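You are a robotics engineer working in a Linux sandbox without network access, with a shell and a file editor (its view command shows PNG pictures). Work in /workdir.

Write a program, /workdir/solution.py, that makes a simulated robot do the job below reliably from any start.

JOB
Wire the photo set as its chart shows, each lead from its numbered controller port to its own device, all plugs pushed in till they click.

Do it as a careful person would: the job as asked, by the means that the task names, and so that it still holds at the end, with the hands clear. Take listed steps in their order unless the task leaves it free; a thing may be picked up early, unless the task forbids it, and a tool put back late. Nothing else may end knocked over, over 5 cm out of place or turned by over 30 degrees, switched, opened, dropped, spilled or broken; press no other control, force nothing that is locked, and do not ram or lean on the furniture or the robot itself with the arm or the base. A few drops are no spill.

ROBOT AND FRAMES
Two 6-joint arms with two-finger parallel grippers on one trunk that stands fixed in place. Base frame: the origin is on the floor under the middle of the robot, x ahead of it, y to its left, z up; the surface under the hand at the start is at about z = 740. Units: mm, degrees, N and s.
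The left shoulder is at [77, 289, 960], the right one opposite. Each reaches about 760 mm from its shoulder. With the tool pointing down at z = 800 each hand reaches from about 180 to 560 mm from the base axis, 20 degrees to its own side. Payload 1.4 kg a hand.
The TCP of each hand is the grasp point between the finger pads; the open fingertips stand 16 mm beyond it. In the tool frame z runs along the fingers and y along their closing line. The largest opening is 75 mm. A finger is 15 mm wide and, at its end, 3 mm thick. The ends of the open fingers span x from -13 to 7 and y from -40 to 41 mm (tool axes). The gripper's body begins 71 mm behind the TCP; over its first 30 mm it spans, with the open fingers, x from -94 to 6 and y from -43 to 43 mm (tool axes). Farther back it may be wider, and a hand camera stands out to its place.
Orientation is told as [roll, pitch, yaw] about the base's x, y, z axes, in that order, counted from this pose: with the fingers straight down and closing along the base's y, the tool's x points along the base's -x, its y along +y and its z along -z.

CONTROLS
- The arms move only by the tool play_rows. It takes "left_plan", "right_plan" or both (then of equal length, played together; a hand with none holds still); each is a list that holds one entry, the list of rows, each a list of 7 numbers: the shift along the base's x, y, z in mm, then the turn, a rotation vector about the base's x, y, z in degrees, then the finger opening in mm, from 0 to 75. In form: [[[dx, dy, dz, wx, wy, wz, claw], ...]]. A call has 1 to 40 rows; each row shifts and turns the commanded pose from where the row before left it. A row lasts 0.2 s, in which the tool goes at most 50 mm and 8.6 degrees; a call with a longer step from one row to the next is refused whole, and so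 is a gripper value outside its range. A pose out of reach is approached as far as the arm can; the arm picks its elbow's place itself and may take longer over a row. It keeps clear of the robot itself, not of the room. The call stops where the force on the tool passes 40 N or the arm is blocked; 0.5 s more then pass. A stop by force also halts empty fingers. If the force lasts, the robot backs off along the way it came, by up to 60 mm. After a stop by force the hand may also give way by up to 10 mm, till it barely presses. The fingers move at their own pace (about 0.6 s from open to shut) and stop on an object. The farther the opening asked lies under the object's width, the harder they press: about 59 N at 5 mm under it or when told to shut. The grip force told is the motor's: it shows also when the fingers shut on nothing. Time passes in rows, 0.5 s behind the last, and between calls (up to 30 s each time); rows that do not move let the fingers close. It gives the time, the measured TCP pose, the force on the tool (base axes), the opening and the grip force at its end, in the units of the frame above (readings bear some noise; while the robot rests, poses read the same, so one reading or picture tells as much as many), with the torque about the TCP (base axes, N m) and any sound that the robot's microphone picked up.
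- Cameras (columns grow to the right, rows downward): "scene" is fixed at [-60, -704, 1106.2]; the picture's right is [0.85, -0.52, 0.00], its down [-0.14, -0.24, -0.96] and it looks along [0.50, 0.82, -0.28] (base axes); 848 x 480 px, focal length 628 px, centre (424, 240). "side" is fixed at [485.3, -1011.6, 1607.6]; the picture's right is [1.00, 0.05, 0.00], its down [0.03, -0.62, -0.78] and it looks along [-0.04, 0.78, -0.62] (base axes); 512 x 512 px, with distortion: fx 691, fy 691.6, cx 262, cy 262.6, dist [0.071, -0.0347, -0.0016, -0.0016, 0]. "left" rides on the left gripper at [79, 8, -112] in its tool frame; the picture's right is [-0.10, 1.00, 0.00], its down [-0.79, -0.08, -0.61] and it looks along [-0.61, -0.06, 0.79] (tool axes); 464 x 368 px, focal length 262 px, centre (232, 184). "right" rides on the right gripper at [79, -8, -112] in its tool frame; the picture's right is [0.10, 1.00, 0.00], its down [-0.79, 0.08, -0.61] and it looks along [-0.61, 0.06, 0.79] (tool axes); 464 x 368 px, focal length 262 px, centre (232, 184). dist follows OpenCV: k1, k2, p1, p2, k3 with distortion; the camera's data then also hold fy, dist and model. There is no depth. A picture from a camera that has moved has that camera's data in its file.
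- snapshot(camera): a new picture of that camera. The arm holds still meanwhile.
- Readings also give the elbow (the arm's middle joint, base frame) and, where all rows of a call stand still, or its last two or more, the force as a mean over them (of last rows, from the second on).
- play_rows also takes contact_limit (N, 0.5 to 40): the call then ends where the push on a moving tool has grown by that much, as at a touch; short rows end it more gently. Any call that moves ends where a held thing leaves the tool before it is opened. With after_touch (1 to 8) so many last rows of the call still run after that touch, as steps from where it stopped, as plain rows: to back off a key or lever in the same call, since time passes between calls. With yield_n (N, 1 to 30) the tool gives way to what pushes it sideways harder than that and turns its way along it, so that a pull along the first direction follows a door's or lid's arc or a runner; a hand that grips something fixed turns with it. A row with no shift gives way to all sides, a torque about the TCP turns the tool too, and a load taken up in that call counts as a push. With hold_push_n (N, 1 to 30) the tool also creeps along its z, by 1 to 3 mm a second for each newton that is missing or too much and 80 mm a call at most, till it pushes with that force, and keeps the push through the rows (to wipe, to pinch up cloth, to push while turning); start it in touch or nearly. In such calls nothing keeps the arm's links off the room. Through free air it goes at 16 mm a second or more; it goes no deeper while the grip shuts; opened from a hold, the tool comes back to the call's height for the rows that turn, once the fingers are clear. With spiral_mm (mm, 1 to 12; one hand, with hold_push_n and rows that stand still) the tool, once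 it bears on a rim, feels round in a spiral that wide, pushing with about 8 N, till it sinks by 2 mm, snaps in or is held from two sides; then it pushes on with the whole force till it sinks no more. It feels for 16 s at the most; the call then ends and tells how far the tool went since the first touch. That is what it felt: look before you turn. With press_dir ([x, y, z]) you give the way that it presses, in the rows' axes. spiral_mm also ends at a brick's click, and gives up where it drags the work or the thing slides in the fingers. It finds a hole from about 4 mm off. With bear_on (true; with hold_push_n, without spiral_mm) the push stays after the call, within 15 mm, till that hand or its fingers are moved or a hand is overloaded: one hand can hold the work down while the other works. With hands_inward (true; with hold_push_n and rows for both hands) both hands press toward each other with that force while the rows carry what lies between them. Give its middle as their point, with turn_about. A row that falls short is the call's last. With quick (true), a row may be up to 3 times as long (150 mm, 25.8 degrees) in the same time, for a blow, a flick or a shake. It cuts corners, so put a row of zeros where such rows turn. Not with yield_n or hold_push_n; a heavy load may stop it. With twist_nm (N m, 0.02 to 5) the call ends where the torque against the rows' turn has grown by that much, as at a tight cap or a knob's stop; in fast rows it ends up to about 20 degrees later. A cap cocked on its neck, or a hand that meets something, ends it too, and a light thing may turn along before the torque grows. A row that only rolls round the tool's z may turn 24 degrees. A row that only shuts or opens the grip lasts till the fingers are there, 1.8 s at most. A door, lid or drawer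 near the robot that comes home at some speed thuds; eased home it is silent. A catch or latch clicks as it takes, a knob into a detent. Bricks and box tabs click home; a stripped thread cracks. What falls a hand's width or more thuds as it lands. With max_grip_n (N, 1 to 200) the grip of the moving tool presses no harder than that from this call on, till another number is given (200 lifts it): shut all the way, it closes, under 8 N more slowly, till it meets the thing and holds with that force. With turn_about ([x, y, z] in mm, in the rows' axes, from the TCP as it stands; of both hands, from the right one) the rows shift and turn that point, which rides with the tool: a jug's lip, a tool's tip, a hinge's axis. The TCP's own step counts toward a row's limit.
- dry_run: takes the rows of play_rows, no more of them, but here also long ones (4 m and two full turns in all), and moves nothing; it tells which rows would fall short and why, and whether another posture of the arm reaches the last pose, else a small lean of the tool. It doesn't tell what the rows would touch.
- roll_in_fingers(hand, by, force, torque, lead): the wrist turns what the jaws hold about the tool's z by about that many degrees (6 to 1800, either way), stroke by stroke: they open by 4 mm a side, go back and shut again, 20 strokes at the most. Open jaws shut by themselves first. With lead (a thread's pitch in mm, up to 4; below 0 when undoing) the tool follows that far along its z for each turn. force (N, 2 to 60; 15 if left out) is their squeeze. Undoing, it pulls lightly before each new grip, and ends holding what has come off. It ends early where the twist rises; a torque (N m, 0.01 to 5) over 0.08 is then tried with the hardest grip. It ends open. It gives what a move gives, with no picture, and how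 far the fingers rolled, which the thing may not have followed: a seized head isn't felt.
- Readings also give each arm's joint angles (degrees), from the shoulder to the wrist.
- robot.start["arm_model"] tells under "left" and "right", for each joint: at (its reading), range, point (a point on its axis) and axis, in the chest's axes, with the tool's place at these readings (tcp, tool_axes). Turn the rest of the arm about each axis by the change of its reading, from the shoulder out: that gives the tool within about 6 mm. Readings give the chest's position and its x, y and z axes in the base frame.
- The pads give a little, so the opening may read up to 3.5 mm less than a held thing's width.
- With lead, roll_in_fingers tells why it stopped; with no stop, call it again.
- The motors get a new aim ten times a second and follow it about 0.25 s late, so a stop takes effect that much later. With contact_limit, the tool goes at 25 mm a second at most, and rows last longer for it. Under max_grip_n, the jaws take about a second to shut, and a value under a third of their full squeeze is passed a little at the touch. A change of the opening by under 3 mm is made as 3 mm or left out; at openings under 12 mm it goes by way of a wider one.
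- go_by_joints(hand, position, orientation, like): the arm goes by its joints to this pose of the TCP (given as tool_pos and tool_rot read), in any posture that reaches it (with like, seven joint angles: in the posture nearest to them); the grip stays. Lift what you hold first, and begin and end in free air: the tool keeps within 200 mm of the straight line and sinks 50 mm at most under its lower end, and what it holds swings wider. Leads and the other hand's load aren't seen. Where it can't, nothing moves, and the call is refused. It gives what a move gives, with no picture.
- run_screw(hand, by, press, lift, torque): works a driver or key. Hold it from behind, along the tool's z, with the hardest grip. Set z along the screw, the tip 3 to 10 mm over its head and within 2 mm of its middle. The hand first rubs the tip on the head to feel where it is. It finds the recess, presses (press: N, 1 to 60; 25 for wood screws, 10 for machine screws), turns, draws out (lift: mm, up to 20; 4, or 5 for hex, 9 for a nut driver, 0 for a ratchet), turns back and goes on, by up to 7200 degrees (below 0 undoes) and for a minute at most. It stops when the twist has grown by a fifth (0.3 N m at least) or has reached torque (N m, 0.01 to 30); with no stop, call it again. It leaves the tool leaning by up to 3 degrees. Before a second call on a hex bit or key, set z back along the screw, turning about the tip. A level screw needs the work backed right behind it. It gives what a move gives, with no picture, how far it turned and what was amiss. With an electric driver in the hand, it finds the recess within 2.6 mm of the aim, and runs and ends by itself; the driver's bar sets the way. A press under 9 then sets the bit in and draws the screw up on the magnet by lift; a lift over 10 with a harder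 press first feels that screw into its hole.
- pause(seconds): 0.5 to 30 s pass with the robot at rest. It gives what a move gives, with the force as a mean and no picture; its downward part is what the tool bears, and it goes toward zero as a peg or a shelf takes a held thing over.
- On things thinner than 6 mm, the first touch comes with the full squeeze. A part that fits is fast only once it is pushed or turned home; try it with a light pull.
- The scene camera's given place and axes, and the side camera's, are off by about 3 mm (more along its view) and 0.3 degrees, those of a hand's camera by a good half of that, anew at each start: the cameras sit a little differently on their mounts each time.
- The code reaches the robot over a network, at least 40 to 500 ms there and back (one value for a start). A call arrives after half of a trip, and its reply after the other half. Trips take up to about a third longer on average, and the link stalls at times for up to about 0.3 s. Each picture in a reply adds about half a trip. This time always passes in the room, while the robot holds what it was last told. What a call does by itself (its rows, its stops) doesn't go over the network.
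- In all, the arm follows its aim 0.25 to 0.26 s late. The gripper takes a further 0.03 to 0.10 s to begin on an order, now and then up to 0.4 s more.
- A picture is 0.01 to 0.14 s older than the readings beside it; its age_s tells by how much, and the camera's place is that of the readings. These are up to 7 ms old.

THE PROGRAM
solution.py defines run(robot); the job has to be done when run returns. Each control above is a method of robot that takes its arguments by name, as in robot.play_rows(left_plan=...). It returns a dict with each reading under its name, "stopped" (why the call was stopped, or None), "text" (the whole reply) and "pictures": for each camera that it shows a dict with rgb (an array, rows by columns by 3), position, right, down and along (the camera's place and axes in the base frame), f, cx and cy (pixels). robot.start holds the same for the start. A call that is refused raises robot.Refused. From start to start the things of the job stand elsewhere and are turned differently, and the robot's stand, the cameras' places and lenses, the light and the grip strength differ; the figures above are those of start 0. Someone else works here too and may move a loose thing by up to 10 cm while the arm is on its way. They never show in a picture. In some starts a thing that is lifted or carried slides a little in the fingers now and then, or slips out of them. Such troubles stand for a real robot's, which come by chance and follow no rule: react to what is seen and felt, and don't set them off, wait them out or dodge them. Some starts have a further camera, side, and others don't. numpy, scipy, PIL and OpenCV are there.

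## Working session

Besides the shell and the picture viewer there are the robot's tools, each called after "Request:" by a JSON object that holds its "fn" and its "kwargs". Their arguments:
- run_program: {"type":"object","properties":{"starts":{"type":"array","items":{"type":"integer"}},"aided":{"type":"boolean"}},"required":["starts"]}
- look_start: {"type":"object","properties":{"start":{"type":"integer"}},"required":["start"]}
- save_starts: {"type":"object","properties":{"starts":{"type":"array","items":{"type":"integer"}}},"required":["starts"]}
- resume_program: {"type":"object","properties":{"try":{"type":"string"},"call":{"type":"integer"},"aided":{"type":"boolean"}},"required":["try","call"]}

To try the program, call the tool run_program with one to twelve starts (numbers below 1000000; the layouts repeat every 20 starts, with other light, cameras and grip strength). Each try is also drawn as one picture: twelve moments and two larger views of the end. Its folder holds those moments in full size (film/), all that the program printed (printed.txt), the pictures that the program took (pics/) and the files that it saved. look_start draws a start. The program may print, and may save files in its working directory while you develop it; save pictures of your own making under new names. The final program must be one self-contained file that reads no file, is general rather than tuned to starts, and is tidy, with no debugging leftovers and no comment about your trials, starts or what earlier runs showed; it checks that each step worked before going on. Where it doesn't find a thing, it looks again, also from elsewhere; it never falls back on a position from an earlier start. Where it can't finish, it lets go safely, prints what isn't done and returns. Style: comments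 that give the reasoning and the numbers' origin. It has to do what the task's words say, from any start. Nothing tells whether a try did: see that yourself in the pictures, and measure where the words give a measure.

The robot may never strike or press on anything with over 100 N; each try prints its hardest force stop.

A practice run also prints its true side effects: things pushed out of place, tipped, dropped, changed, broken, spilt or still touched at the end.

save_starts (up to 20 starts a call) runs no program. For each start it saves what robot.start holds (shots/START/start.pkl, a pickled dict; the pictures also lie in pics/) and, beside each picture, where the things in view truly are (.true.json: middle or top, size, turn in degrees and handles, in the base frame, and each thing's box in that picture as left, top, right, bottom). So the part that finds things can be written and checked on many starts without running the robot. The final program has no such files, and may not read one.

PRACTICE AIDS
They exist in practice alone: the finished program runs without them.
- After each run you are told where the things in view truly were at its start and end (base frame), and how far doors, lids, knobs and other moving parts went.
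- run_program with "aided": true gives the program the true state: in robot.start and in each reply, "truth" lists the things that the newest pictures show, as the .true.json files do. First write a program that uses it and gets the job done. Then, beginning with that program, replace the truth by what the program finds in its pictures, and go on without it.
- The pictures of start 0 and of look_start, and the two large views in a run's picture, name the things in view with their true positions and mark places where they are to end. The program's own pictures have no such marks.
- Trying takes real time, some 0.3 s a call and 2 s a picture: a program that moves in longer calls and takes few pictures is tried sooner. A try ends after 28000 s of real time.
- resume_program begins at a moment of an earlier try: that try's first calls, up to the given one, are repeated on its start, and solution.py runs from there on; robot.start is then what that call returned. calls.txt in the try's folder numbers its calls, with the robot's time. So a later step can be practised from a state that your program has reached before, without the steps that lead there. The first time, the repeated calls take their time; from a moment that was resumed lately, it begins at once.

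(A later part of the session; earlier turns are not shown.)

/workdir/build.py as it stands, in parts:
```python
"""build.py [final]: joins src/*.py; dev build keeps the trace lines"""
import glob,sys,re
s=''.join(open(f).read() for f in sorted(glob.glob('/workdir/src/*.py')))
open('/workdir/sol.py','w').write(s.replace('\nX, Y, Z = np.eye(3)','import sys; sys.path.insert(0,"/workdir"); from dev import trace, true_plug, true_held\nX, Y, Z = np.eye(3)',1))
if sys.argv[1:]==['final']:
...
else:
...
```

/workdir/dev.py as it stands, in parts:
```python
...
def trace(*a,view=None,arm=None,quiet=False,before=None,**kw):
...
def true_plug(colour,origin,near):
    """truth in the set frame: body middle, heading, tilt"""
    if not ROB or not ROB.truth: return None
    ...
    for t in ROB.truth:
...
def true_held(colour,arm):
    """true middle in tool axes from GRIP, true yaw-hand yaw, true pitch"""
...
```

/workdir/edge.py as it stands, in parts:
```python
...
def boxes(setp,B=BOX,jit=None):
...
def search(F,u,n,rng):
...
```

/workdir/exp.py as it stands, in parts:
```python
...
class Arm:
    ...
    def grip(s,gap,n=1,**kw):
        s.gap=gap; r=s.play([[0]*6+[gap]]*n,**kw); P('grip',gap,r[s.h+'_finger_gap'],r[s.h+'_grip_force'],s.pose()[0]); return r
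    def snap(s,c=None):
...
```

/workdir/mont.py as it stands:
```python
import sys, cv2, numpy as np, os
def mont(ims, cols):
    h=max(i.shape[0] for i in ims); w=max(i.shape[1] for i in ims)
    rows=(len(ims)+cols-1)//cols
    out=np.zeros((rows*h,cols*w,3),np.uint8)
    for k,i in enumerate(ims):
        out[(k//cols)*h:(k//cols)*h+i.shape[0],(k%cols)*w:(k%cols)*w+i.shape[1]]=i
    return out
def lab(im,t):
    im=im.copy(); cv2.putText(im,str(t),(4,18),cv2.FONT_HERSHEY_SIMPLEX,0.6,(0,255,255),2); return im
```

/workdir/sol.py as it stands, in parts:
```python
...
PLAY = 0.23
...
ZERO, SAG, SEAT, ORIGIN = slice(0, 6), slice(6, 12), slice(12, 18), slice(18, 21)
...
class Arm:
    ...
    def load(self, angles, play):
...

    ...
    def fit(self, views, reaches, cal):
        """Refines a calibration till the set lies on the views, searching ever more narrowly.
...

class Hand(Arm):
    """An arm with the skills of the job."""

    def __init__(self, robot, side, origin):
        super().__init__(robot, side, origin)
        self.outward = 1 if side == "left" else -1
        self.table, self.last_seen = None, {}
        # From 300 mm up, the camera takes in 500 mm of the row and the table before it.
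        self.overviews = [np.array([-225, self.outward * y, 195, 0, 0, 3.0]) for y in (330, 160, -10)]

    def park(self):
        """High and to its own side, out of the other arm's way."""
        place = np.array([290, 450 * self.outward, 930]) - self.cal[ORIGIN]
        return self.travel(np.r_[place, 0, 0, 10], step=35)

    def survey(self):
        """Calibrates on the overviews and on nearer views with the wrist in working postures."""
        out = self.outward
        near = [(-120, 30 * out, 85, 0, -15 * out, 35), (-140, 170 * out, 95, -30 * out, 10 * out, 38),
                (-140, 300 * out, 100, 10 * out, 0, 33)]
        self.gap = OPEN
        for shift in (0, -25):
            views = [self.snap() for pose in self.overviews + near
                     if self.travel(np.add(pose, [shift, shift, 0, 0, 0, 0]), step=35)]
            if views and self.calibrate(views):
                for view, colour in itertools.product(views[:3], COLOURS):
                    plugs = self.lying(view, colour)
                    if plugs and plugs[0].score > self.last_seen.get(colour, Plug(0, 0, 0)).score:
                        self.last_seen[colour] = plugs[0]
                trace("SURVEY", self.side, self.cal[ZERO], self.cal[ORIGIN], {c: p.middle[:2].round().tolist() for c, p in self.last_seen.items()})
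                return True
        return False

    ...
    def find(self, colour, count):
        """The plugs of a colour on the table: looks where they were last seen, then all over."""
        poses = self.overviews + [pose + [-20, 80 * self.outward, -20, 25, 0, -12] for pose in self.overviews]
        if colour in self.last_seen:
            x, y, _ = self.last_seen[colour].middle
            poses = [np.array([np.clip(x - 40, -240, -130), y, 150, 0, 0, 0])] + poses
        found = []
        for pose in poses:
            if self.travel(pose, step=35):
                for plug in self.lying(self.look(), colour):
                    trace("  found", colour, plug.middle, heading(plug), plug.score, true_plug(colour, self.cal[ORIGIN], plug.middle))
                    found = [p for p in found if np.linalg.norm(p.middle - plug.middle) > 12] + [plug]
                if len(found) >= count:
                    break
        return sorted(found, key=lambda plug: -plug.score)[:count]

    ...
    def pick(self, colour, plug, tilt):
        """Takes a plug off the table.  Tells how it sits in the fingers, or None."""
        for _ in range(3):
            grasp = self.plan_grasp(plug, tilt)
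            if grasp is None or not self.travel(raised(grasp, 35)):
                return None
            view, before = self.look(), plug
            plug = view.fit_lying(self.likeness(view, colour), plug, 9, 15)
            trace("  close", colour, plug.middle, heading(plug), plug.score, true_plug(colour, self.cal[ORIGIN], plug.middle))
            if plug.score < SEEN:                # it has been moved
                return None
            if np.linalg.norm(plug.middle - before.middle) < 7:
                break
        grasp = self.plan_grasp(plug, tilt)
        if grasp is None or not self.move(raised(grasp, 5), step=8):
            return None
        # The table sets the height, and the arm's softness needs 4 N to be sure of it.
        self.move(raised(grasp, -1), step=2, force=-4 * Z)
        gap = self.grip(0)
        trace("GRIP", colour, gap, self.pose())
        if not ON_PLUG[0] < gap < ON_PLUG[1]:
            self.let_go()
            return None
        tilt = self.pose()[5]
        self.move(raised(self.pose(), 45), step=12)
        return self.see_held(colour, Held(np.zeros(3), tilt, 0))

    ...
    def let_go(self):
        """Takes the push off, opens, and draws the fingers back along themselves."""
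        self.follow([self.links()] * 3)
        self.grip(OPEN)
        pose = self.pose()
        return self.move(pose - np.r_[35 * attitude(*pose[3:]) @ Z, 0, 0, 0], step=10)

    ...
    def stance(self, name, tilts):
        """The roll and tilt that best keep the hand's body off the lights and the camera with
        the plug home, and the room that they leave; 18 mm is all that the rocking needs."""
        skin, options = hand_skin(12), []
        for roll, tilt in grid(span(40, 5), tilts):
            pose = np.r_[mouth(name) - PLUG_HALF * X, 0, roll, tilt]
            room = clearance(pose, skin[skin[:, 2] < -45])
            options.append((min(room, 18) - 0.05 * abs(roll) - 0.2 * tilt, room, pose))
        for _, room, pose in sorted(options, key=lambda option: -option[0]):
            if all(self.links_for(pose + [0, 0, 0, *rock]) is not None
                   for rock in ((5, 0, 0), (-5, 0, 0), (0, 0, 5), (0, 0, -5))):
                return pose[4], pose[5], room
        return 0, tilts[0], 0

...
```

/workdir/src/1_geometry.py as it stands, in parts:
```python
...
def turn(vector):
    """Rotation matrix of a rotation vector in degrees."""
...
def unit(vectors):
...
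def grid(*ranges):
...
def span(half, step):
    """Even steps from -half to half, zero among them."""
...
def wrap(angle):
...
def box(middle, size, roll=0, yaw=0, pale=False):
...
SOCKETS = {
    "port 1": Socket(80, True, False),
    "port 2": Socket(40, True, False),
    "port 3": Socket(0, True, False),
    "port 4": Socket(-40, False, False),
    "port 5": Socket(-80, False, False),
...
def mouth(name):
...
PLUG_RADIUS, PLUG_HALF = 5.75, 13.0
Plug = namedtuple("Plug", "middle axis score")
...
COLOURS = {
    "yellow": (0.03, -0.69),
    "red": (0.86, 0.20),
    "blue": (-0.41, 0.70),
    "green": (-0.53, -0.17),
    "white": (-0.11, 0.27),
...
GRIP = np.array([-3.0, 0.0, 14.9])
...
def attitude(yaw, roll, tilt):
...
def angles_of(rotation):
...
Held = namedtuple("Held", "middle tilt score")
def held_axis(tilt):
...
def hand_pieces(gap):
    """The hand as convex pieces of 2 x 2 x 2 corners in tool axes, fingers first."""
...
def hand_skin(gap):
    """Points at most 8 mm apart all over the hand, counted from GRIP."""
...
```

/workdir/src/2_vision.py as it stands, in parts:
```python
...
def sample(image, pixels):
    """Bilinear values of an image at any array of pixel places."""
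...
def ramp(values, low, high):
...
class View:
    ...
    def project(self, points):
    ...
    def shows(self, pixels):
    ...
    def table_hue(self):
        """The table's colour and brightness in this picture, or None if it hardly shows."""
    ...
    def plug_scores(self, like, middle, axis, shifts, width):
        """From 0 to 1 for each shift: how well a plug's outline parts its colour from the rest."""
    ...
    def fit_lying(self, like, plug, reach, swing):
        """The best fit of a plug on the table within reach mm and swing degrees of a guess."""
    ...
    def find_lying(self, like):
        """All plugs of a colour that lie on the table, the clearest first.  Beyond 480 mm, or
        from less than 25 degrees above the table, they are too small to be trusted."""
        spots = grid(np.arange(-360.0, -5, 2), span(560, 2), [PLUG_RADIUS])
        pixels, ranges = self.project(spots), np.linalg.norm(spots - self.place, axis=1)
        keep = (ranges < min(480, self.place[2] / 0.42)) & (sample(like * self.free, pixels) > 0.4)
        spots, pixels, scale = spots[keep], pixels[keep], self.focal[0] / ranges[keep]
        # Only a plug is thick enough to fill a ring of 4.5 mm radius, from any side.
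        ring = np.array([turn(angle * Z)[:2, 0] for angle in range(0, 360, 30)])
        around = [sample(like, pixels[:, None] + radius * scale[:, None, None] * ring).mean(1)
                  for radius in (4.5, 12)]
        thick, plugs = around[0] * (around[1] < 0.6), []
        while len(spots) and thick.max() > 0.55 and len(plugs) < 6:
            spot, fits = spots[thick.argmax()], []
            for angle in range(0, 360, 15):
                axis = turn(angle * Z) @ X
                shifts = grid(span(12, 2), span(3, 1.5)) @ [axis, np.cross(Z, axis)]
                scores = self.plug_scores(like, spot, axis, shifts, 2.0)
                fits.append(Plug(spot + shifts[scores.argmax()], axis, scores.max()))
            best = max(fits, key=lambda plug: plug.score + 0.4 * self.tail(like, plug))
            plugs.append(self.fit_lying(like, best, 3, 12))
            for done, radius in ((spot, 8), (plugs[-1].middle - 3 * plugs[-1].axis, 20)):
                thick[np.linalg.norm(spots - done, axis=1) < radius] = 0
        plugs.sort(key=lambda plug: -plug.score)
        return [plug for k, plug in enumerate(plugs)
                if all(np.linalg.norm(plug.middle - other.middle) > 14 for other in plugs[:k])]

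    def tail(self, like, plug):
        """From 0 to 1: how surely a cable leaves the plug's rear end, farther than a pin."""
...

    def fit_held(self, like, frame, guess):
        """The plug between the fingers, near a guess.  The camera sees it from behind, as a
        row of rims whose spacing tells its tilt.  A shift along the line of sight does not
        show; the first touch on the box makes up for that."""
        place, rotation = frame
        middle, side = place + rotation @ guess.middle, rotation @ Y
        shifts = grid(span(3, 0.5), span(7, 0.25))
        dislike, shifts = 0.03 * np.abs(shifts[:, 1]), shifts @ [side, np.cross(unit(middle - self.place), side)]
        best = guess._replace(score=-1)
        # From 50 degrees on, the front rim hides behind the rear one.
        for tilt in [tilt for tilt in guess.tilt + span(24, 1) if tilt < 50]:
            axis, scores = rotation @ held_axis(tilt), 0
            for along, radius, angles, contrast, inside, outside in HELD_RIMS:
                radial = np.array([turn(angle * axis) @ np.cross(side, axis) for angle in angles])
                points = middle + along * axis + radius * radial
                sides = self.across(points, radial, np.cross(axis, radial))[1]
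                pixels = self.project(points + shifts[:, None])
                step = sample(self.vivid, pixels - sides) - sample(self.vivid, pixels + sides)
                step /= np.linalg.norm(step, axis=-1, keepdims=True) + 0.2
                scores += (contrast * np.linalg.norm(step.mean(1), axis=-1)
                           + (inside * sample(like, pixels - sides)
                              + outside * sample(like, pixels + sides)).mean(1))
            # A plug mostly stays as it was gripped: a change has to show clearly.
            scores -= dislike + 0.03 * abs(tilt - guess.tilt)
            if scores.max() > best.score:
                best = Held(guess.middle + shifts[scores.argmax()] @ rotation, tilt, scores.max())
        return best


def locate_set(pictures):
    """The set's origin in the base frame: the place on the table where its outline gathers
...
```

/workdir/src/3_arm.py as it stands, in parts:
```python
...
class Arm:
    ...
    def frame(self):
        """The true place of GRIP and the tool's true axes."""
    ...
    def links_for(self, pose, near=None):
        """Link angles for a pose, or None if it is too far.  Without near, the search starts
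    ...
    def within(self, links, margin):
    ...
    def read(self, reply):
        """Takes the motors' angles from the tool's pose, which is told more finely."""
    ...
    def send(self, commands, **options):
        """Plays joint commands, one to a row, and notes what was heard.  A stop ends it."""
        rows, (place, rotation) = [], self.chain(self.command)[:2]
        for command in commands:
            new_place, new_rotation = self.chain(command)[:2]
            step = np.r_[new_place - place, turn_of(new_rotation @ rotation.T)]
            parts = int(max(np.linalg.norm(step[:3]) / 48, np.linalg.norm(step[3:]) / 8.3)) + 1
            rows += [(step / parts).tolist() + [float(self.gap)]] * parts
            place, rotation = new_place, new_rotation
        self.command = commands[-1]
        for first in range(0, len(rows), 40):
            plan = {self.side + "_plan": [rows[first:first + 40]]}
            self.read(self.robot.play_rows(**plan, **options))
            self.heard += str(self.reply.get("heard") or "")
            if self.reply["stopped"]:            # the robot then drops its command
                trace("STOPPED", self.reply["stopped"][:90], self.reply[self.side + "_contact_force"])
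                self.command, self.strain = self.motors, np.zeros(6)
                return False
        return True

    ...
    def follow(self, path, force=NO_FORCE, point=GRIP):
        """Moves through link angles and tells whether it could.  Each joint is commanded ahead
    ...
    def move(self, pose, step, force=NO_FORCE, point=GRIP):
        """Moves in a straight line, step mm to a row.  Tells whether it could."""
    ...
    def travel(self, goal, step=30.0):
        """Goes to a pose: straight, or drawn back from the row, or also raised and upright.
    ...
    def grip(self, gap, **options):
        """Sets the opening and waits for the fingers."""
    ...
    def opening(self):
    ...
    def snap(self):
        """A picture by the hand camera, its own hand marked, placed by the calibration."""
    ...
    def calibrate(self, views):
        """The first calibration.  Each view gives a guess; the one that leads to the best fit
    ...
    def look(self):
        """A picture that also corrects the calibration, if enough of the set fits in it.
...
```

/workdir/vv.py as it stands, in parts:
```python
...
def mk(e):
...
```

```bash
cd /workdir; python - <<'EOF'
s=open('/workdir/src/2_vision.py').read()
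a=s.index('    def fit_held(')
s=s[:a]+'''    def fit_seated(self, like, name):
        """How far a plug stands out of a socket (0 when home), and the score of that fit."""
        shifts = grid(np.arange(-14, 3.1, 0.5), span(3.5, 0.5), [0.0])
        fits = []
        for angle in span(9, 3):
            axis = turn(angle * Z) @ X
            scores = self.plug_scores(like, mouth(name) - PLUG_HALF * axis, axis, shifts, 1.5)
            fits.append((-shifts[scores.argmax(), 0], scores.max()))
        return max(fits, key=lambda fit: fit[1])

'''+s[a:]
s=s.replace("spots = grid(np.arange(-360.0, -5, 2)","spots = grid(np.arange(-360.0, -12, 2)")
s=s.replace('''        dislike, shifts = 0.03 * np.abs(shifts[:, 1]), shifts @ [side, np.cross(unit(middle - self.place), side)]
''','''        dislike = 0.03 * np.abs(shifts[:, 1])
        shifts = shifts @ [side, np.cross(unit(middle - self.place), side)]
''')
open('/workdir/src/2_vision.py','w').write(s)
EOF
cat > src/4_hand.py <<'EOF'
# -------------------------------------------------------------------- handling the plugs

# Opening to take or leave a plug: 6 mm to spare on each side, yet slim enough for a plug
# that lies 26 mm from a box.
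OPEN = 24
# What the fingers read on a plug alone (about 10.9); a miss or a second plug reads otherwise.
ON_PLUG = (9.5, 12.3)
# Scores of a plug's fit in a picture: a clear one has 0.6 to 0.9, a half hidden one less,
# and the odd patch of a pale box up to 0.47.
CLEAR, SEEN = 0.55, 0.42


def raised(pose, height):
    return pose + np.r_[height * Z, 0, 0, 0]


def backed(pose, length):
    """A pose drawn back along the fingers."""
    return pose - np.r_[length * attitude(*pose[3:]) @ Z, 0, 0, 0]


def heading(plug):
    return np.degrees(np.arctan2(plug.axis[1], plug.axis[0]))


def around(plug, along, aside):
    """Points at a lying cable's height on both sides of a plug, 1.5 mm apart."""
    aside = np.arange(*aside, 1.5)
    steps = grid(np.arange(*along, 1.5), np.r_[aside, -aside])
    return np.r_[plug.middle[:2], 2] + steps @ [plug.axis, np.cross(Z, plug.axis)]


class Hand(Arm):
    """An arm with the skills of the job."""

    def __init__(self, robot, side, origin):
        super().__init__(robot, side, origin)
        self.outward = 1 if side == "left" else -1
        self.table, self.last_seen = None, {}
        # From 320 mm up, the camera takes in 500 mm of the row and the table before it.
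        self.overviews = [np.array([-225, self.outward * y, 195, 0, 0, 3.0]) for y in (330, 160, -10)]

    def park(self):
        """High and to its own side, out of the other arm's way."""
        place = np.array([290, 450 * self.outward, 930]) - self.cal[ORIGIN]
        return self.travel(np.r_[place, 0, 0, 10])

    def survey(self):
        """Calibrates on the overviews and on nearer views with the wrist in working postures."""
        out = self.outward
        near = [(-110, 100 * out, 130, -70 * out, 0, 0), (-120, 30 * out, 85, 0, -15 * out, 35),
                (-140, 170 * out, 95, -30 * out, 10 * out, 38), (-140, 300 * out, 100, 10 * out, 0, 33)]
        self.gap = OPEN
        for shift in (0, -25):
            views = [self.snap() for pose in self.overviews + near
                     if self.travel(np.add(pose, [shift, shift, 0, 0, 0, 0]))]
            if views and self.calibrate(views):
                for colour in COLOURS:
                    plugs = [plug for view in views[:3] for plug in self.lying(view, colour)]
                    if plugs:
                        self.last_seen[colour] = max(plugs, key=lambda plug: plug.score).middle
                trace("SURVEY", self.side, self.cal[ZERO], self.cal[PLAY], self.cal[ORIGIN], {c: p[:2].round().tolist() for c, p in self.last_seen.items()})
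                return True
        return False

    # ---- finding

    def likeness(self, view, colour):
        table = view.table_hue()
        self.table = self.table if table is None else table
        return view.likeness(colour, self.table)

    def clutter(self, view):
        """Per pixel: how much it looks like any lead."""
        return np.max([self.likeness(view, colour) for colour in COLOURS], 0)

    def lying(self, view, colour):
        return [plug for plug in view.find_lying(self.likeness(view, colour)) if plug.score > SEEN]

    def above(self, place):
        """A pose that shows a place from nearly straight above.  The hand faces along the row,
        so that its body stays off the lights and its fingers hide nothing near the boxes."""
        skin = hand_skin(OPEN)
        for yaw, back in itertools.product((80, 60, 40), (-85, -115, -145)):
            pose = np.array([min(max(place[0], -230), back), place[1] + 10 * self.outward, 125,
                             -yaw * self.outward, 0, 0])
            if self.fits(pose, skin, 12):
                break
        return pose

    def find(self, colour, count):
        """The plugs of a colour on the table: looks where they were last seen, then all over."""
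        poses = self.overviews + [pose + [60, 80 * self.outward, -30, -40 * self.outward, 0, -8]
                                  for pose in self.overviews]
        if colour in self.last_seen:
            place = self.last_seen[colour]
            poses = [self.above(place)] + sorted(poses, key=lambda pose: abs(pose[1] - place[1]))
        found = []
        for pose in poses:
            if self.travel(pose):
                for plug in self.lying(self.look(), colour):
                    trace("  found", colour, plug.middle, heading(plug), plug.score, true_plug(colour, self.cal[ORIGIN], plug.middle))
                    found = sorted(found + [plug], key=lambda plug: -plug.score)
                # Two views may place the same plug some 15 mm apart; two plugs in one view
                # are at least 11 mm apart.
                found = [plug for k, plug in enumerate(found) if all(
                    np.linalg.norm(plug.middle - other.middle) > 14 for other in found[:k])]
                if sum(plug.score > CLEAR for plug in found) >= count:
                    break
        return found[:count]

    # ---- picking up

    def plan_grasp(self, plug, tilt, swing=24):
        """The pose that takes a plug with the fingertips on the table, or None.  Near a box or
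        the wrist's limit the hand leans aside or turns; the closing fingers then turn the plug."""
        choices = sorted(grid(span(swing, 8), span(15, 5)), key=lambda c: abs(c[0]) + 2 * abs(c[1]))
        for room, (yaw, roll) in itertools.product((8, 4), choices):
            pose = np.r_[plug.middle, wrap(heading(plug) + yaw), roll, tilt]
            if all(self.fits(raised(pose, height), hand_skin(OPEN), room) for height in (0, 35)):
                return pose
        return None

    def hover(self, colour, plug, plan):
        """Looks at a plug from 35 mm over the pose that plan gives for it.  What the camera
        shows from there hardly depends on the calibration.  Gives the plug, its pose and the
        view, or None if it is not there any more."""
        pose = plan(plug)
        for _ in range(3):
            if pose is None or not self.travel(raised(pose, 35)):
                return None
            view, before = self.look(), plug
            like = self.likeness(view, colour)
            plug = view.fit_lying(like, plug, 9, 15)
            trace("  close", colour, plug.middle, heading(plug), plug.score, "tails", view.tail(like, plug), view.tail(like, plug._replace(axis=-plug.axis)), true_plug(colour, self.cal[ORIGIN], plug.middle), close=(colour, plug))
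            pose = plan(plug)
            if pose is None or plug.score < SEEN:
                return None
            if np.linalg.norm(plug.middle - before.middle) < 7:
                break
        return plug, pose, view

    def crowded(self, view, plug):
        """Whether the closing fingers would catch a cable or plug beside this one: whether leads
        cover over 15 square mm of what the fingertips sweep, with 3 mm to spare."""
        pixels = view.project(around(plug, (-12, 7), (8.5, OPEN / 2 + 7)))
        area = 1.5 ** 2 * sample(self.clutter(view) * view.free, pixels).sum()
        trace("  crowd", area)
        return area > 15

    def close(self):
        """Shuts gently, so that a plug can settle, and only then with the whole force.
        Tells whether there is one plug between the fingers."""
        self.grip(0, max_grip_n=20)
        if ON_PLUG[0] < self.opening() < ON_PLUG[1] + 4:
            self.grip(0, max_grip_n=200)
        trace("GRIP", self.opening(), self.reply[self.side + "_grip_force"], self.pose())
        return self.holds()

    def holds(self):
        return self.gap == 0 and ON_PLUG[0] < self.opening() < ON_PLUG[1]

    def pick(self, colour, pose):
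        """Takes a plug off the table.  Tells how it sits in the fingers, or None."""
        # The table sets the height, and the arm's softness needs 4 N to be sure of it.
        if not (self.move(raised(pose, 5), 8) and self.move(raised(pose, -1), 2, -4 * Z)
                and self.pose()[2] < PLUG_RADIUS + 6 and self.close()):
            self.let_go()
            return None
        tilt = self.pose()[5]
        self.move(raised(self.pose(), 45), 12)
        return self.see_held(colour, Held(np.zeros(3), tilt, 0))

    def see_held(self, colour, guess):
        """How the plug sits in the fingers now, or None if it has slipped out."""
        view = self.look()
        if not self.holds():
            return None
        held = view.fit_held(self.likeness(view, colour), self.frame(), guess)
        trace("  held", colour, held.middle, held.tilt, held.score, true_held(colour, self), held=(colour, held, true_held(colour, self)))
        return held

    def let_go(self):
        """Takes the push off, opens, and draws the fingers back along themselves."""
        self.follow([self.links()] * 3)
        self.grip(OPEN)
        self.move(backed(self.pose(), 35), 10)

    def lay_down(self, colour):
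        """Puts a held plug on the table, far enough from the boxes for a new grasp."""
        x, y, _, yaw, _, tilt = self.pose()
        pose = np.array([min(x, -85), y, PLUG_RADIUS, yaw, 0, tilt])
        self.last_seen[colour] = pose[:3]
        if self.holds() and self.travel(raised(pose, 25)):
            self.move(raised(pose, -1), 5, -3 * Z)
        self.let_go()

    def clear_places(self, view, plug):
        """Places and headings that a plug could be slid to, the best first: free of leads, not
        far, and rather ahead of it, since a cable that is pushed back springs forth again."""
        clutter, options = self.clutter(view), []
        for angle, bearing, length in grid([0, -45, 45, -75, 75], range(0, 360, 30), [30, 55]):
            way, axis = turn(bearing * Z) @ plug.axis, turn(angle * Z) @ plug.axis
            goal = Plug(plug.middle + length * way, axis, 1)
            if not min(plug.middle[0], -215) <= goal.middle[0] <= -45:   # the table ends at -250
                continue
            points = around(goal, (-20, 26), (0, 27))
            local = (points - plug.middle) @ np.c_[plug.axis, np.cross(Z, plug.axis)]
            own = (np.abs(local[:, 1]) < 8) & (-60 < local[:, 0]) & (local[:, 0] < 30)
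            pixels = view.project(points[~own])
            cover = np.where(view.shows(pixels), sample(clutter, pixels), 0.05).mean()
            options.append((10 * cover + 0.1 * (1 - way @ axis) + 0.001 * length
                            + 0.003 * abs(angle) + 0.001 * abs(heading(goal)), angle, goal))
        return [option[1:] for option in sorted(options, key=lambda option: option[0])]

    def slide_clear(self, colour, plug, tilt):
        """Moves a plug that cannot be taken where it lies.  The upright fingertips, 8 mm apart,
        sit on its back like a saddle; they need no room beside it and fit either way round."""
        if not self.travel(self.above(plug.middle)):
            return
        places = self.clear_places(self.look(), plug)
        plans = [lambda plug, way=way: self.plan_grasp(plug._replace(axis=way * plug.axis), 0, 8)
                 for way in (1, -1)]
        starts = [(plan, plan(plug)) for plan in plans]
        for (angle, goal), (plan, start) in itertools.product(places, starts):
            change = np.r_[goal.middle - plug.middle, angle, 0, 0]
            if (start is not None and self.fits(start + change, hand_skin(8), 6)
                    and self.plan_grasp(goal, tilt, 0) is not None):
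                break
        else:
            return
        seen = self.hover(colour, plug, plan)
        trace("SLIDE", colour, plug.middle, heading(plug), change, seen is not None)
        if seen is not None:
            self.grip(8)
            if self.move(raised(seen[1], 11), 8) and self.move(raised(seen[1], 4), 2, -5 * Z):
                self.move(raised(seen[1] + change, 4), 5, -5 * Z)
            self.last_seen[colour] = self.pose()[:3]
            self.move(raised(self.pose(), 35), 10)
            self.grip(OPEN)

    def fetch(self, colour, tilt, loose):
        """Gets hold of one of a lead's loose plugs.  Of two it takes the one nearer to the
        boxes, whose cable then passes over nothing.  Tells how it is held, or None."""
        slides = 0
        for _ in range(8):
            plugs = sorted(self.find(colour, loose), key=lambda plug: plug.middle[0])
            if not plugs:
                return None
            plug, self.last_seen[colour] = plugs[-1], plugs[0].middle
            if self.plan_grasp(plug, tilt) is not None:
                seen = self.hover(colour, plug, lambda plug: self.plan_grasp(plug, tilt))
                if seen is None:
                    continue
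                plug, pose, view = seen
                if slides >= 3 or not self.crowded(view, plug):
                    held = self.pick(colour, pose)
                    if held is not None:
                        return held
                    self.grip(OPEN)
                    slides -= slides >= 3
                    continue
            self.slide_clear(colour, plug, tilt)
            slides += 1
        return None

    # ---- plugging in

    def stance(self, name, tilts):
        """The roll and tilt that best keep the hand's body off the lights and the camera with
        the plug home, and the room that they leave; 18 mm is all that the rocking needs."""
        skin, options = hand_skin(12), [(-np.inf, 0, tilts[0], 0)]
        for roll, tilt in grid(span(40, 5), tilts):
            pose = np.r_[mouth(name) - PLUG_HALF * X, 0, roll, tilt]
            links = self.links_for(pose)
            if links is not None and (self.within(links, 8) == links).all():
                room = self.room(links, skin[skin[:, 2] < -45])
                options.append((min(room, 18) - 0.05 * abs(roll) - 0.2 * tilt, roll, tilt, room))
        return max(options)[1:]

    def seek(self, aim, width):
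        """Feels for the socket: the pin bears on the box with 3 N and sweeps up and down in
        lanes 1.2 mm apart (it catches from 1.7 mm off), from width mm right of the socket to
        as far left.  Gives the place where the pin stays behind the hand, or None."""
        lane = -width
        if not (self.move(aim.pose([-18, lane, 9]), 8) and self.move(aim.pose([-5, lane, 8]), 5)
                and self.move(aim.pose([1, lane, 8]), 2, 3 * X, aim.point)):
            return None
        face = at = aim.place(self.frame())
        trace("TOUCH", aim.name, aim.roll, face)
        bias = np.zeros(3)                       # by the cable's pull and friction
        for k in range(int(2.5 * width) + 6):
            goal = np.array([face[0] + 1, lane, 14 if k % 2 else -14])
            if not self.move(aim.pose(goal - bias), 4, 3 * X, aim.point):
                return None
            before, at = at, aim.place(self.frame())
            middle = (before + at) / 2
            trace("SWEEP", lane, at)
            if abs(at[2] - before[2]) < 8.5:
                return middle
            bias = np.clip(bias + [0, 0.4 * (middle[1] - lane), 0.3 * middle[2]], -6, 6)
            if middle[1] > width:
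                break
            lane += 1.2 * (middle[1] < lane + 1.5)
        return None

    def push(self, aim, place):
        """Works a caught plug home, and tells whether it stayed in the socket.  Pushed straight
        it jams half way; circling by 4 degrees about its tip it walks in.  The force grows till
        the click, to a little over the 25 N that a plug may need."""
        phases, swell = np.arange(1, 21) * np.pi / 5, ramp(10 - np.abs(np.arange(-9, 11)), 0, 3)
        rocks = 4 * swell[:, None] * np.c_[0 * phases, np.cos(phases), np.sin(phases)]
        self.heard = ""
        for force in (6, 11, 15, 19, 22, 25, 27, 27):
            path = [self.links_for(aim.pose(place + 3 * X, rock), self.links()) for rock in rocks]
            done = all(links is not None for links in path) and self.follow(path, force * X, aim.point)
            at = aim.place(self.frame())
            trace("PUSH", force, at, self.pose()[3:] - [0, aim.roll, aim.tilt], self.heard, self.reply[self.side + "_contact_force"], self.opening())
            if self.clicked() or not done:
                break
            if np.linalg.norm(at[1:] - place[1:]) > 7 or not self.holds():
                return False
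            place = np.r_[at[0], place[1:]]
        return True

    def clicked(self):
        return "snap" in self.heard

    def insert(self, colour, name, held):
        """Takes the held plug into a socket and lets go; if that fails, lays it down."""
        for width in (3.6, 6, 7):
            roll, _, room = self.stance(name, [held.tilt])
            if room < 5 or not self.travel(Aim(name, held, roll).pose([-35, -4, 20])):
                break
            held = self.see_held(colour, held)
            if held is None:
                break
            roll, _, room = self.stance(name, [held.tilt])
            if room < 5:
                break
            aim = Aim(name, held, roll)
            place = self.seek(aim, width)
            if place is not None and self.push(aim, place):
                return self.let_go()
            self.move(self.pose() - [25, 0, 0, 0, 0, 0], 6)
        self.lay_down(colour)

    def standing_out(self, colour, name):
        """How far a plug of that colour stands out of a socket, or None if there is none."""
        for shift in (0, -30):
            if self.travel(self.above(mouth(name)) + [shift, shift * self.outward, 0, 0, 0, 0]):
                view = self.look()
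                out, score = view.fit_seated(self.likeness(view, colour), name)
                trace("SEATED", colour, name, out, score, true_plug(colour, self.cal[ORIGIN], mouth(name)), seated=(colour, name))
                if score > SEEN:
                    return out
        return None

    def press_home(self, name, out):
        """Takes a plug that sticks in a socket anew, square to it, and pushes it on."""
        roll, tilt, _ = self.stance(name, TILTS)
        aim = Aim(name, Held(np.zeros(3), tilt, 0), roll)
        pose = aim.pose([aim.pin - max(out, 0), 0, -1])
        if self.travel(backed(pose, 35)):
            self.look()
            if self.move(backed(pose, 10), 8) and self.move(pose, 3) and self.close():
                self.push(aim, aim.place(self.frame()))
            self.let_go()

    def connect(self, colour, name, loose, out=None):
        """Gets one of a lead's loose plugs home in a socket, or the plug that already sticks in
        it, so far out.  Tells whether it clicked, or is home and has stood a full push."""
        for _ in range(6):
            self.heard, pressed = "", out is not None
            if pressed:
                self.press_home(name, out)
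            else:
                held = self.fetch(colour, self.stance(name, TILTS)[1], loose)
                if held is None:
                    return False
                self.insert(colour, name, held)
            trace("RESULT", colour, name, self.clicked())
            if self.clicked():
                return True
            out = self.standing_out(colour, name)
            if pressed and out is not None and out < 1.5:
                return True
        return False


EOF
python - <<'EOF'
s=open('/workdir/src/4_hand.py').read()
s=s.replace('''class Hand(Arm):''','''class Aim:
    """Places a held plug by the tip of its pin, counted from a socket's mouth."""

    def __init__(self, name, held, roll):
        self.name, self.roll, self.tilt = name, roll, held.tilt
        self.pin = 9 if SOCKETS[name].wide else 13.5
        self.tip = held.middle + (PLUG_HALF + self.pin) * held_axis(held.tilt)
        self.point = GRIP + self.tip

    def pose(self, place, rock=np.zeros(3)):
        rotation = turn(rock) @ attitude(0, self.roll, self.tilt)
        return np.r_[mouth(self.name) + place - rotation @ self.tip, angles_of(rotation)]

    def place(self, frame):
        return frame[0] + frame[1] @ self.tip - mouth(self.name)


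class Hand(Arm):''')
s=s.replace('''CLEAR, SEEN = 0.55, 0.42
''','''CLEAR, SEEN = 0.55, 0.42
# The hand leans back by one of these, or its body would meet the boxes before the plug does.
TILTS = [35, 39, 42]
''')
open('/workdir/src/4_hand.py','w').write(s)
EOF
cat > src/6_run.py <<'EOF'
# ---------------------------------------------------------------------------- the job

WIRING = [("white", "port 5", "timer"), ("green", "port 4", "camera"), ("blue", "port 3", "main light"),
          ("yellow", "port 1", "turntable"), ("red", "port 2", "back light")]


def wire(hand, leads):
    """Connects some leads, then looks at every socket and mends what is amiss, till a round
    finds nothing.  Gives what is still undone."""
    done = {}
    for colour, port, device in leads:
        done[colour, device] = hand.connect(colour, device, 2)
        done[colour, port] = hand.connect(colour, port, 2 - done[colour, device])
    for _ in range(3):
        outs = {task: hand.standing_out(*task) for task in done}
        amiss = [task for task, out in outs.items() if out is None or out > 2.5 or not done[task]]
        if not amiss:
            break
        for colour, name in amiss:
            loose = sum(out is None for task, out in outs.items() if task[0] == colour)
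            done[colour, name] = hand.connect(colour, name, loose, outs[colour, name])
            if done[colour, name]:
                outs[colour, name] = 0
    return [task for task in done if not done[task]]


def run(robot):
    origin = locate_set(robot.start["pictures"])
    hands = {side: Hand(robot, side, origin) for side in ("right", "left")}
    hands["left"].park()
    for side, hand in hands.items():
        leads = [lead for lead in WIRING if (SOCKETS[lead[2]].y > 0) == (side == "left")]
        if hand.survey():
            for pose in ([-40, -60, 250, 0, 0, 60], [-60, 0, 200, 0, 0, 55]) * (side == "right"):
                if hand.travel(np.array(pose, float)):
                    trace("CHART", hand.snap() and "", chart=())
            for colour, name in wire(hand, leads):
                print(f"Not done: the {colour} lead is not home in the {name}.")
        hand.park()
EOF
python build.py && cat > t19.py <<'EOF'
from vv import *
import time,json,glob
class F: pass
for s in range(20):
    st=pickle.load(open(f'shots/{s}/start.pkl','rb')); R=F(); R.start=st; o=locate_set(st['pictures']); o=np.array([540 if o[0]>515 else 490,min((-130,-80,-30,20,70),key=lambda v:abs(v-o[1])),740.])
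    T={}
    for f in glob.glob(f'shots/{s}/pics/*.true.json'):
        j=json.load(open(f)); j=j if isinstance(j,list) else j.get('things',j)
        for t in j:
            if 'plug' in t['name']: T[tuple(t['centre'])]=t
    H={side:Hand(R,side,o) for side in('left','right')}; out=[]; t0=time.time()
    for t in T.values():
        c=t['name'].split()[0]; h=H['left' if c in('red','yellow') else 'right']; a=np.radians(t['yaw']+90); p=Plug(np.r_[(t['centre']-o)[:2],5.75],np.array([np.cos(a),np.sin(a),0]),1)
        g=h.plan_grasp(p,42 if c=='green' else 35)
        if g is None or abs(wrap(g[3]-heading(p)))>1 or g[4]: out.append((c,p.middle[:2].round().astype(int).tolist(),round(heading(p)),None if g is None else (round(wrap(g[3]-heading(p))),int(g[4]))))
    st_=[(n[:4],)+tuple(int(v) for v in H['left' if SOCKETS[n].y>20 else 'right'].stance(n,TILTS)) for n in ('back light','timer','camera','main light')]
    ab=[n for n in SOCKETS if (h:=H['left' if SOCKETS[n].y>20 else 'right']) and (abs((p:=h.above(mouth(n)))[3])!=80 or p[0]!=-85)]
    print(s,o[:2],out,st_ if s<6 else [x for x in st_ if x[3]<9],ab,round(time.time()-t0,1))
EOF
python t19.py
```

```text
0 [540. -30.] [('yellow', [-81, 225], -96, (16, 0)), ('yellow', [-39, 221], -94, (16, 5)), ('red', [-196, 173], -114, (24, 0)), ('red', [-154, 163], -106, (16, 0))] [('back', 35, 39, 19), ('time', -5, 35, 19), ('came', -40, 42, 12), ('main', 40, 35, 18)] ['port 2'] 0.8
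1 [490. -30.] [('yellow', [-96, 256], -74, (8, 0)), ('white', [-75, -251], 106, (-24, -15)), ('white', [-34, -239], 106, None)] [('back', 35, 39, 19), ('time', -5, 35, 19), ('came', -40, 42, 12), ('main', 40, 35, 18)] [] 1.1
2 [540. -30.] [('yellow', [-84, 263], -63, (8, 0)), ('yellow', [-46, 283], -63, (16, 10)), ('green', [-32, 164], 97, (-8, -10)), ('white', [-81, -258], 70, (-16, 0)), ('white', [-42, -272], 70, (-16, -15))] [('back', 35, 39, 19), ('time', -5, 35, 19), ('came', -40, 42, 12), ('main', 40, 35, 18)] ['port 2', 'port 3'] 1.1
3 [540.  70.] [('red', [-229, 97], -93, (8, 0)), ('red', [-187, 95], -93, (8, 0)), ('white', [-78, -292], 129, None), ('white', [-45, -266], 129, None)] [('back', 35, 39, 19), ('time', -5, 35, 19), ('came', -40, 42, 12), ('main', 40, 35, 18)] ['port 3', 'port 4', 'port 5'] 1.2
4 [490.  20.] [('yellow', [-75, 276], -98, (16, 15)), ('yellow', [-34, 270], -98, None), ('green', [-89, -41], 115, (-8, 0)), ('white', [-65, -203], 79, (-8, 0))] [('back', 35, 39, 19), ('time', -5, 35, 19), ('came', -40, 42, 12), ('main', 40, 35, 18)] [] 1.1
5 [490.  20.] [('yellow', [-55, 233], -74, (0, 10)), ('white', [-76, -256], 115, (-24, -15)), ('white', [-38, -238], 115, None)] [('back', 35, 39, 19), ('time', -5, 35, 19), ('came', -40, 42, 12), ('main', 40, 35, 18)] [] 1.1
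6 [540. -30.] [('white', [-98, -179], 124, (-24, -5)), ('white', [-63, -155], 124, (-24, -15))] [] ['port 2', 'port 3'] 0.9
7 [540.  70.] [('yellow', [-115, 226], -91, (8, 0))] [] ['port 3', 'port 4', 'port 5'] 0.8
8 [490.  70.] [('red', [-206, 35], -102, (16, 0)), ('red', [-165, 26], -102, (16, 0)), ('green', [-69, -24], 112, (-16, 0)), ('white', [-71, -222], 124, (-24, -15)), ('white', [-36, -198], 124, None)] [] ['port 3', 'port 4'] 1.1
9 [540.  70.] [('yellow', [-162, 159], -105, (16, 0)), ('yellow', [-121, 148], -105, (16, 0)), ('red', [-232, 49], -126, None), ('red', [-198, 25], -126, None), ('green', [-84, 162], 83, (-8, 0)), ('green', [-43, 157], 83, (-8, -15)), ('white', [-85, -260], 88, (-24, 0))] [] ['port 3', 'port 4', 'port 5'] 1.4
10 [540. -30.] [('yellow', [-89, 264], -112, (24, 15)), ('yellow', [-51, 248], -112, None), ('red', [-209, 44], -122, None), ('red', [-173, 22], -122, None), ('green', [-43, 149], 94, (-16, 0)), ('white', [-48, -213], 69, (-8, 0))] [] ['port 2', 'port 3'] 1.5
11 [ 540. -130.] [('yellow', [-66, 232], -89, (8, 0)), ('yellow', [-24, 233], -89, (8, 15)), ('red', [-215, 189], -108, (24, 0)), ('red', [-176, 176], -108, (24, 0)), ('green', [-30, 64], 98, (-24, -10)), ('white', [-148, -228], 100, (-16, 0)), ('white', [-106, -221], 100, (-16, 0))] [] ['port 1', 'port 2'] 1.1
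12 [540.  70.] [('green', [-95, -41], 117, (-8, 0)), ('green', [-57, -21], 117, (-24, 0))] [] ['port 3', 'port 4', 'port 5'] 0.8
13 [490.  70.] [('yellow', [-75, 267], -107, (24, 15)), ('yellow', [-34, 255], -107, None), ('red', [-231, -2], -101, (16, 0)), ('red', [-190, -10], -101, (16, 0)), ('green', [-29, 79], 98, (-24, -10)), ('white', [-67, -305], 120, None), ('white', [-31, -284], 120, None)] [] ['port 3', 'port 4'] 1.5
14 [540. -30.] [('yellow', [-132, 238], -113, (24, 0)), ('yellow', [-93, 221], -113, (24, 0)), ('white', [-82, -203], 108, (-24, -5)), ('white', [-43, -190], 108, (-24, -15))] [] ['port 2'] 0.9
15 [490. -30.] [('red', [-172, 54], -96, (8, 0)), ('white', [-69, -292], 86, (-8, -15)), ('white', [-27, -294], 86, None)] [] [] 1.1
16 [540. -80.] [('yellow', [-124, 201], -120, None), ('yellow', [-88, 180], -120, None), ('red', [-229, 76], -110, (24, 0)), ('red', [-190, 62], -110, (24, 0)), ('white', [-73, -242], 96, (-24, -10)), ('white', [-31, -237], 96, (-24, -15))] [] ['port 1', 'port 2'] 1.6
17 [540. -30.] [('yellow', [-86, 185], -124, None), ('yellow', [-51, 162], -124, None), ('red', [-105, -30], -104, (16, 0)), ('red', [-64, -41], -104, (16, 0)), ('white', [-72, -154], 96, (-16, 0)), ('white', [-30, -150], 96, (-24, -5))] [] ['port 2'] 1.3
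18 [ 540. -130.] [('yellow', [-109, 182], -127, None), ('yellow', [-75, 157], -127, None), ('red', [-195, 157], -99, (8, 0)), ('red', [-153, 150], -99, (8, 0)), ('white', [-111, -196], 119, (-24, 0)), ('white', [-74, -175], 119, (-24, -15))] [] ['port 1', 'port 2'] 1.4
19 [490. -80.] [('yellow', [-131, 237], -113, (24, 0)), ('yellow', [-93, 221], -113, (24, 0)), ('red', [-211, 159], -108, (24, 0)), ('red', [-171, 147], -108, (24, 0)), ('green', [-72, 118], 116, (-16, 0)), ('green', [-34, 136], 116, (-24, -15)), ('white', [-87, -207], 96, (-16, 0))] [] ['port 2'] 1.2
```

```bash
cd /workdir; sed -i 's/def plan_grasp(self, plug, tilt, swing=24)/def plan_grasp(self, plug, tilt, swing=16)/' src/4_hand.py; python build.py; python - <<'EOF'
import sys; sys.path.insert(0,'/workdir')
from vv import *
# crowding check + seated fit on old logs
import re,glob
class F: pass
for f in sorted(glob.glob('runs/013*')):
    D=pickle.load(open(f+'/log.pkl','rb')); R=F(); R.start=D['start']; h=Hand(R,'left',np.array([540,0,740.])); res=[]; k=None
    for l in open(f+'/out.txt'):
        m=re.search(r'#(\d+)',l); k=int(m.group(1)) if m else k
        m=re.search(r'close (\w+) \[(.*?)\] (\S+) (\S+)',l)
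        if m and float(m.group(4))>.45:
            e=D['log'][k]; v=mk(e); p,Rt=e['frame']; v.cover([p-Rt@GRIP+pc@Rt.T for pc in hand_pieces(e['gap'])[:-3]],4); pl=Plug(np.array(m.group(2).split(),float),turn(float(m.group(3))*Z)@X,1)
            px=v.project(around(pl,(-12,7),(8.5,19))); like=h.likeness(v,m.group(1))
            res.append(f"{k}{m.group(1)[0]}:{2.25*sample(h.clutter(v)*v.free,px).sum():.0f}/{v.tail(like,pl):.1f}/{v.tail(like,pl._replace(axis=-pl.axis)):.1f}")
    print(f,' '.join(res))
EOF
```

```text
runs/013_start0 7w:0/1.0/0.0 13w:1/1.0/0.0 18g:0/1.0/0.1 23g:0/1.0/0.1 29b:0/1.0/0.0 34b:0/1.0/0.0 48y:1/1.0/0.0
runs/013_start1 10w:3/1.0/0.0 12w:1/1.0/0.0 17g:0/1.0/0.1 28g:0/1.0/0.0 34b:199/1.0/0.1 37b:205/1.0/0.0 40b:205/1.0/0.0 42b:205/1.0/0.0 44b:204/1.0/0.0 46b:188/1.0/0.1 54y:0/1.0/0.0 59y:0/1.0/0.0 64r:0/1.0/0.0 69r:0/1.0/0.0
runs/013_start6 7w:10/1.0/0.0 13w:0/1.0/0.4 18g:0/1.0/0.1 26g:13/0.2/0.3 31g:0/1.0/0.0 36b:62/1.0/0.0 39b:4/1.0/0.0 44b:0/1.0/0.0 61y:0/1.0/0.0 66y:0/1.0/0.0 71r:0/1.0/0.0 76r:0/1.0/0.0
```

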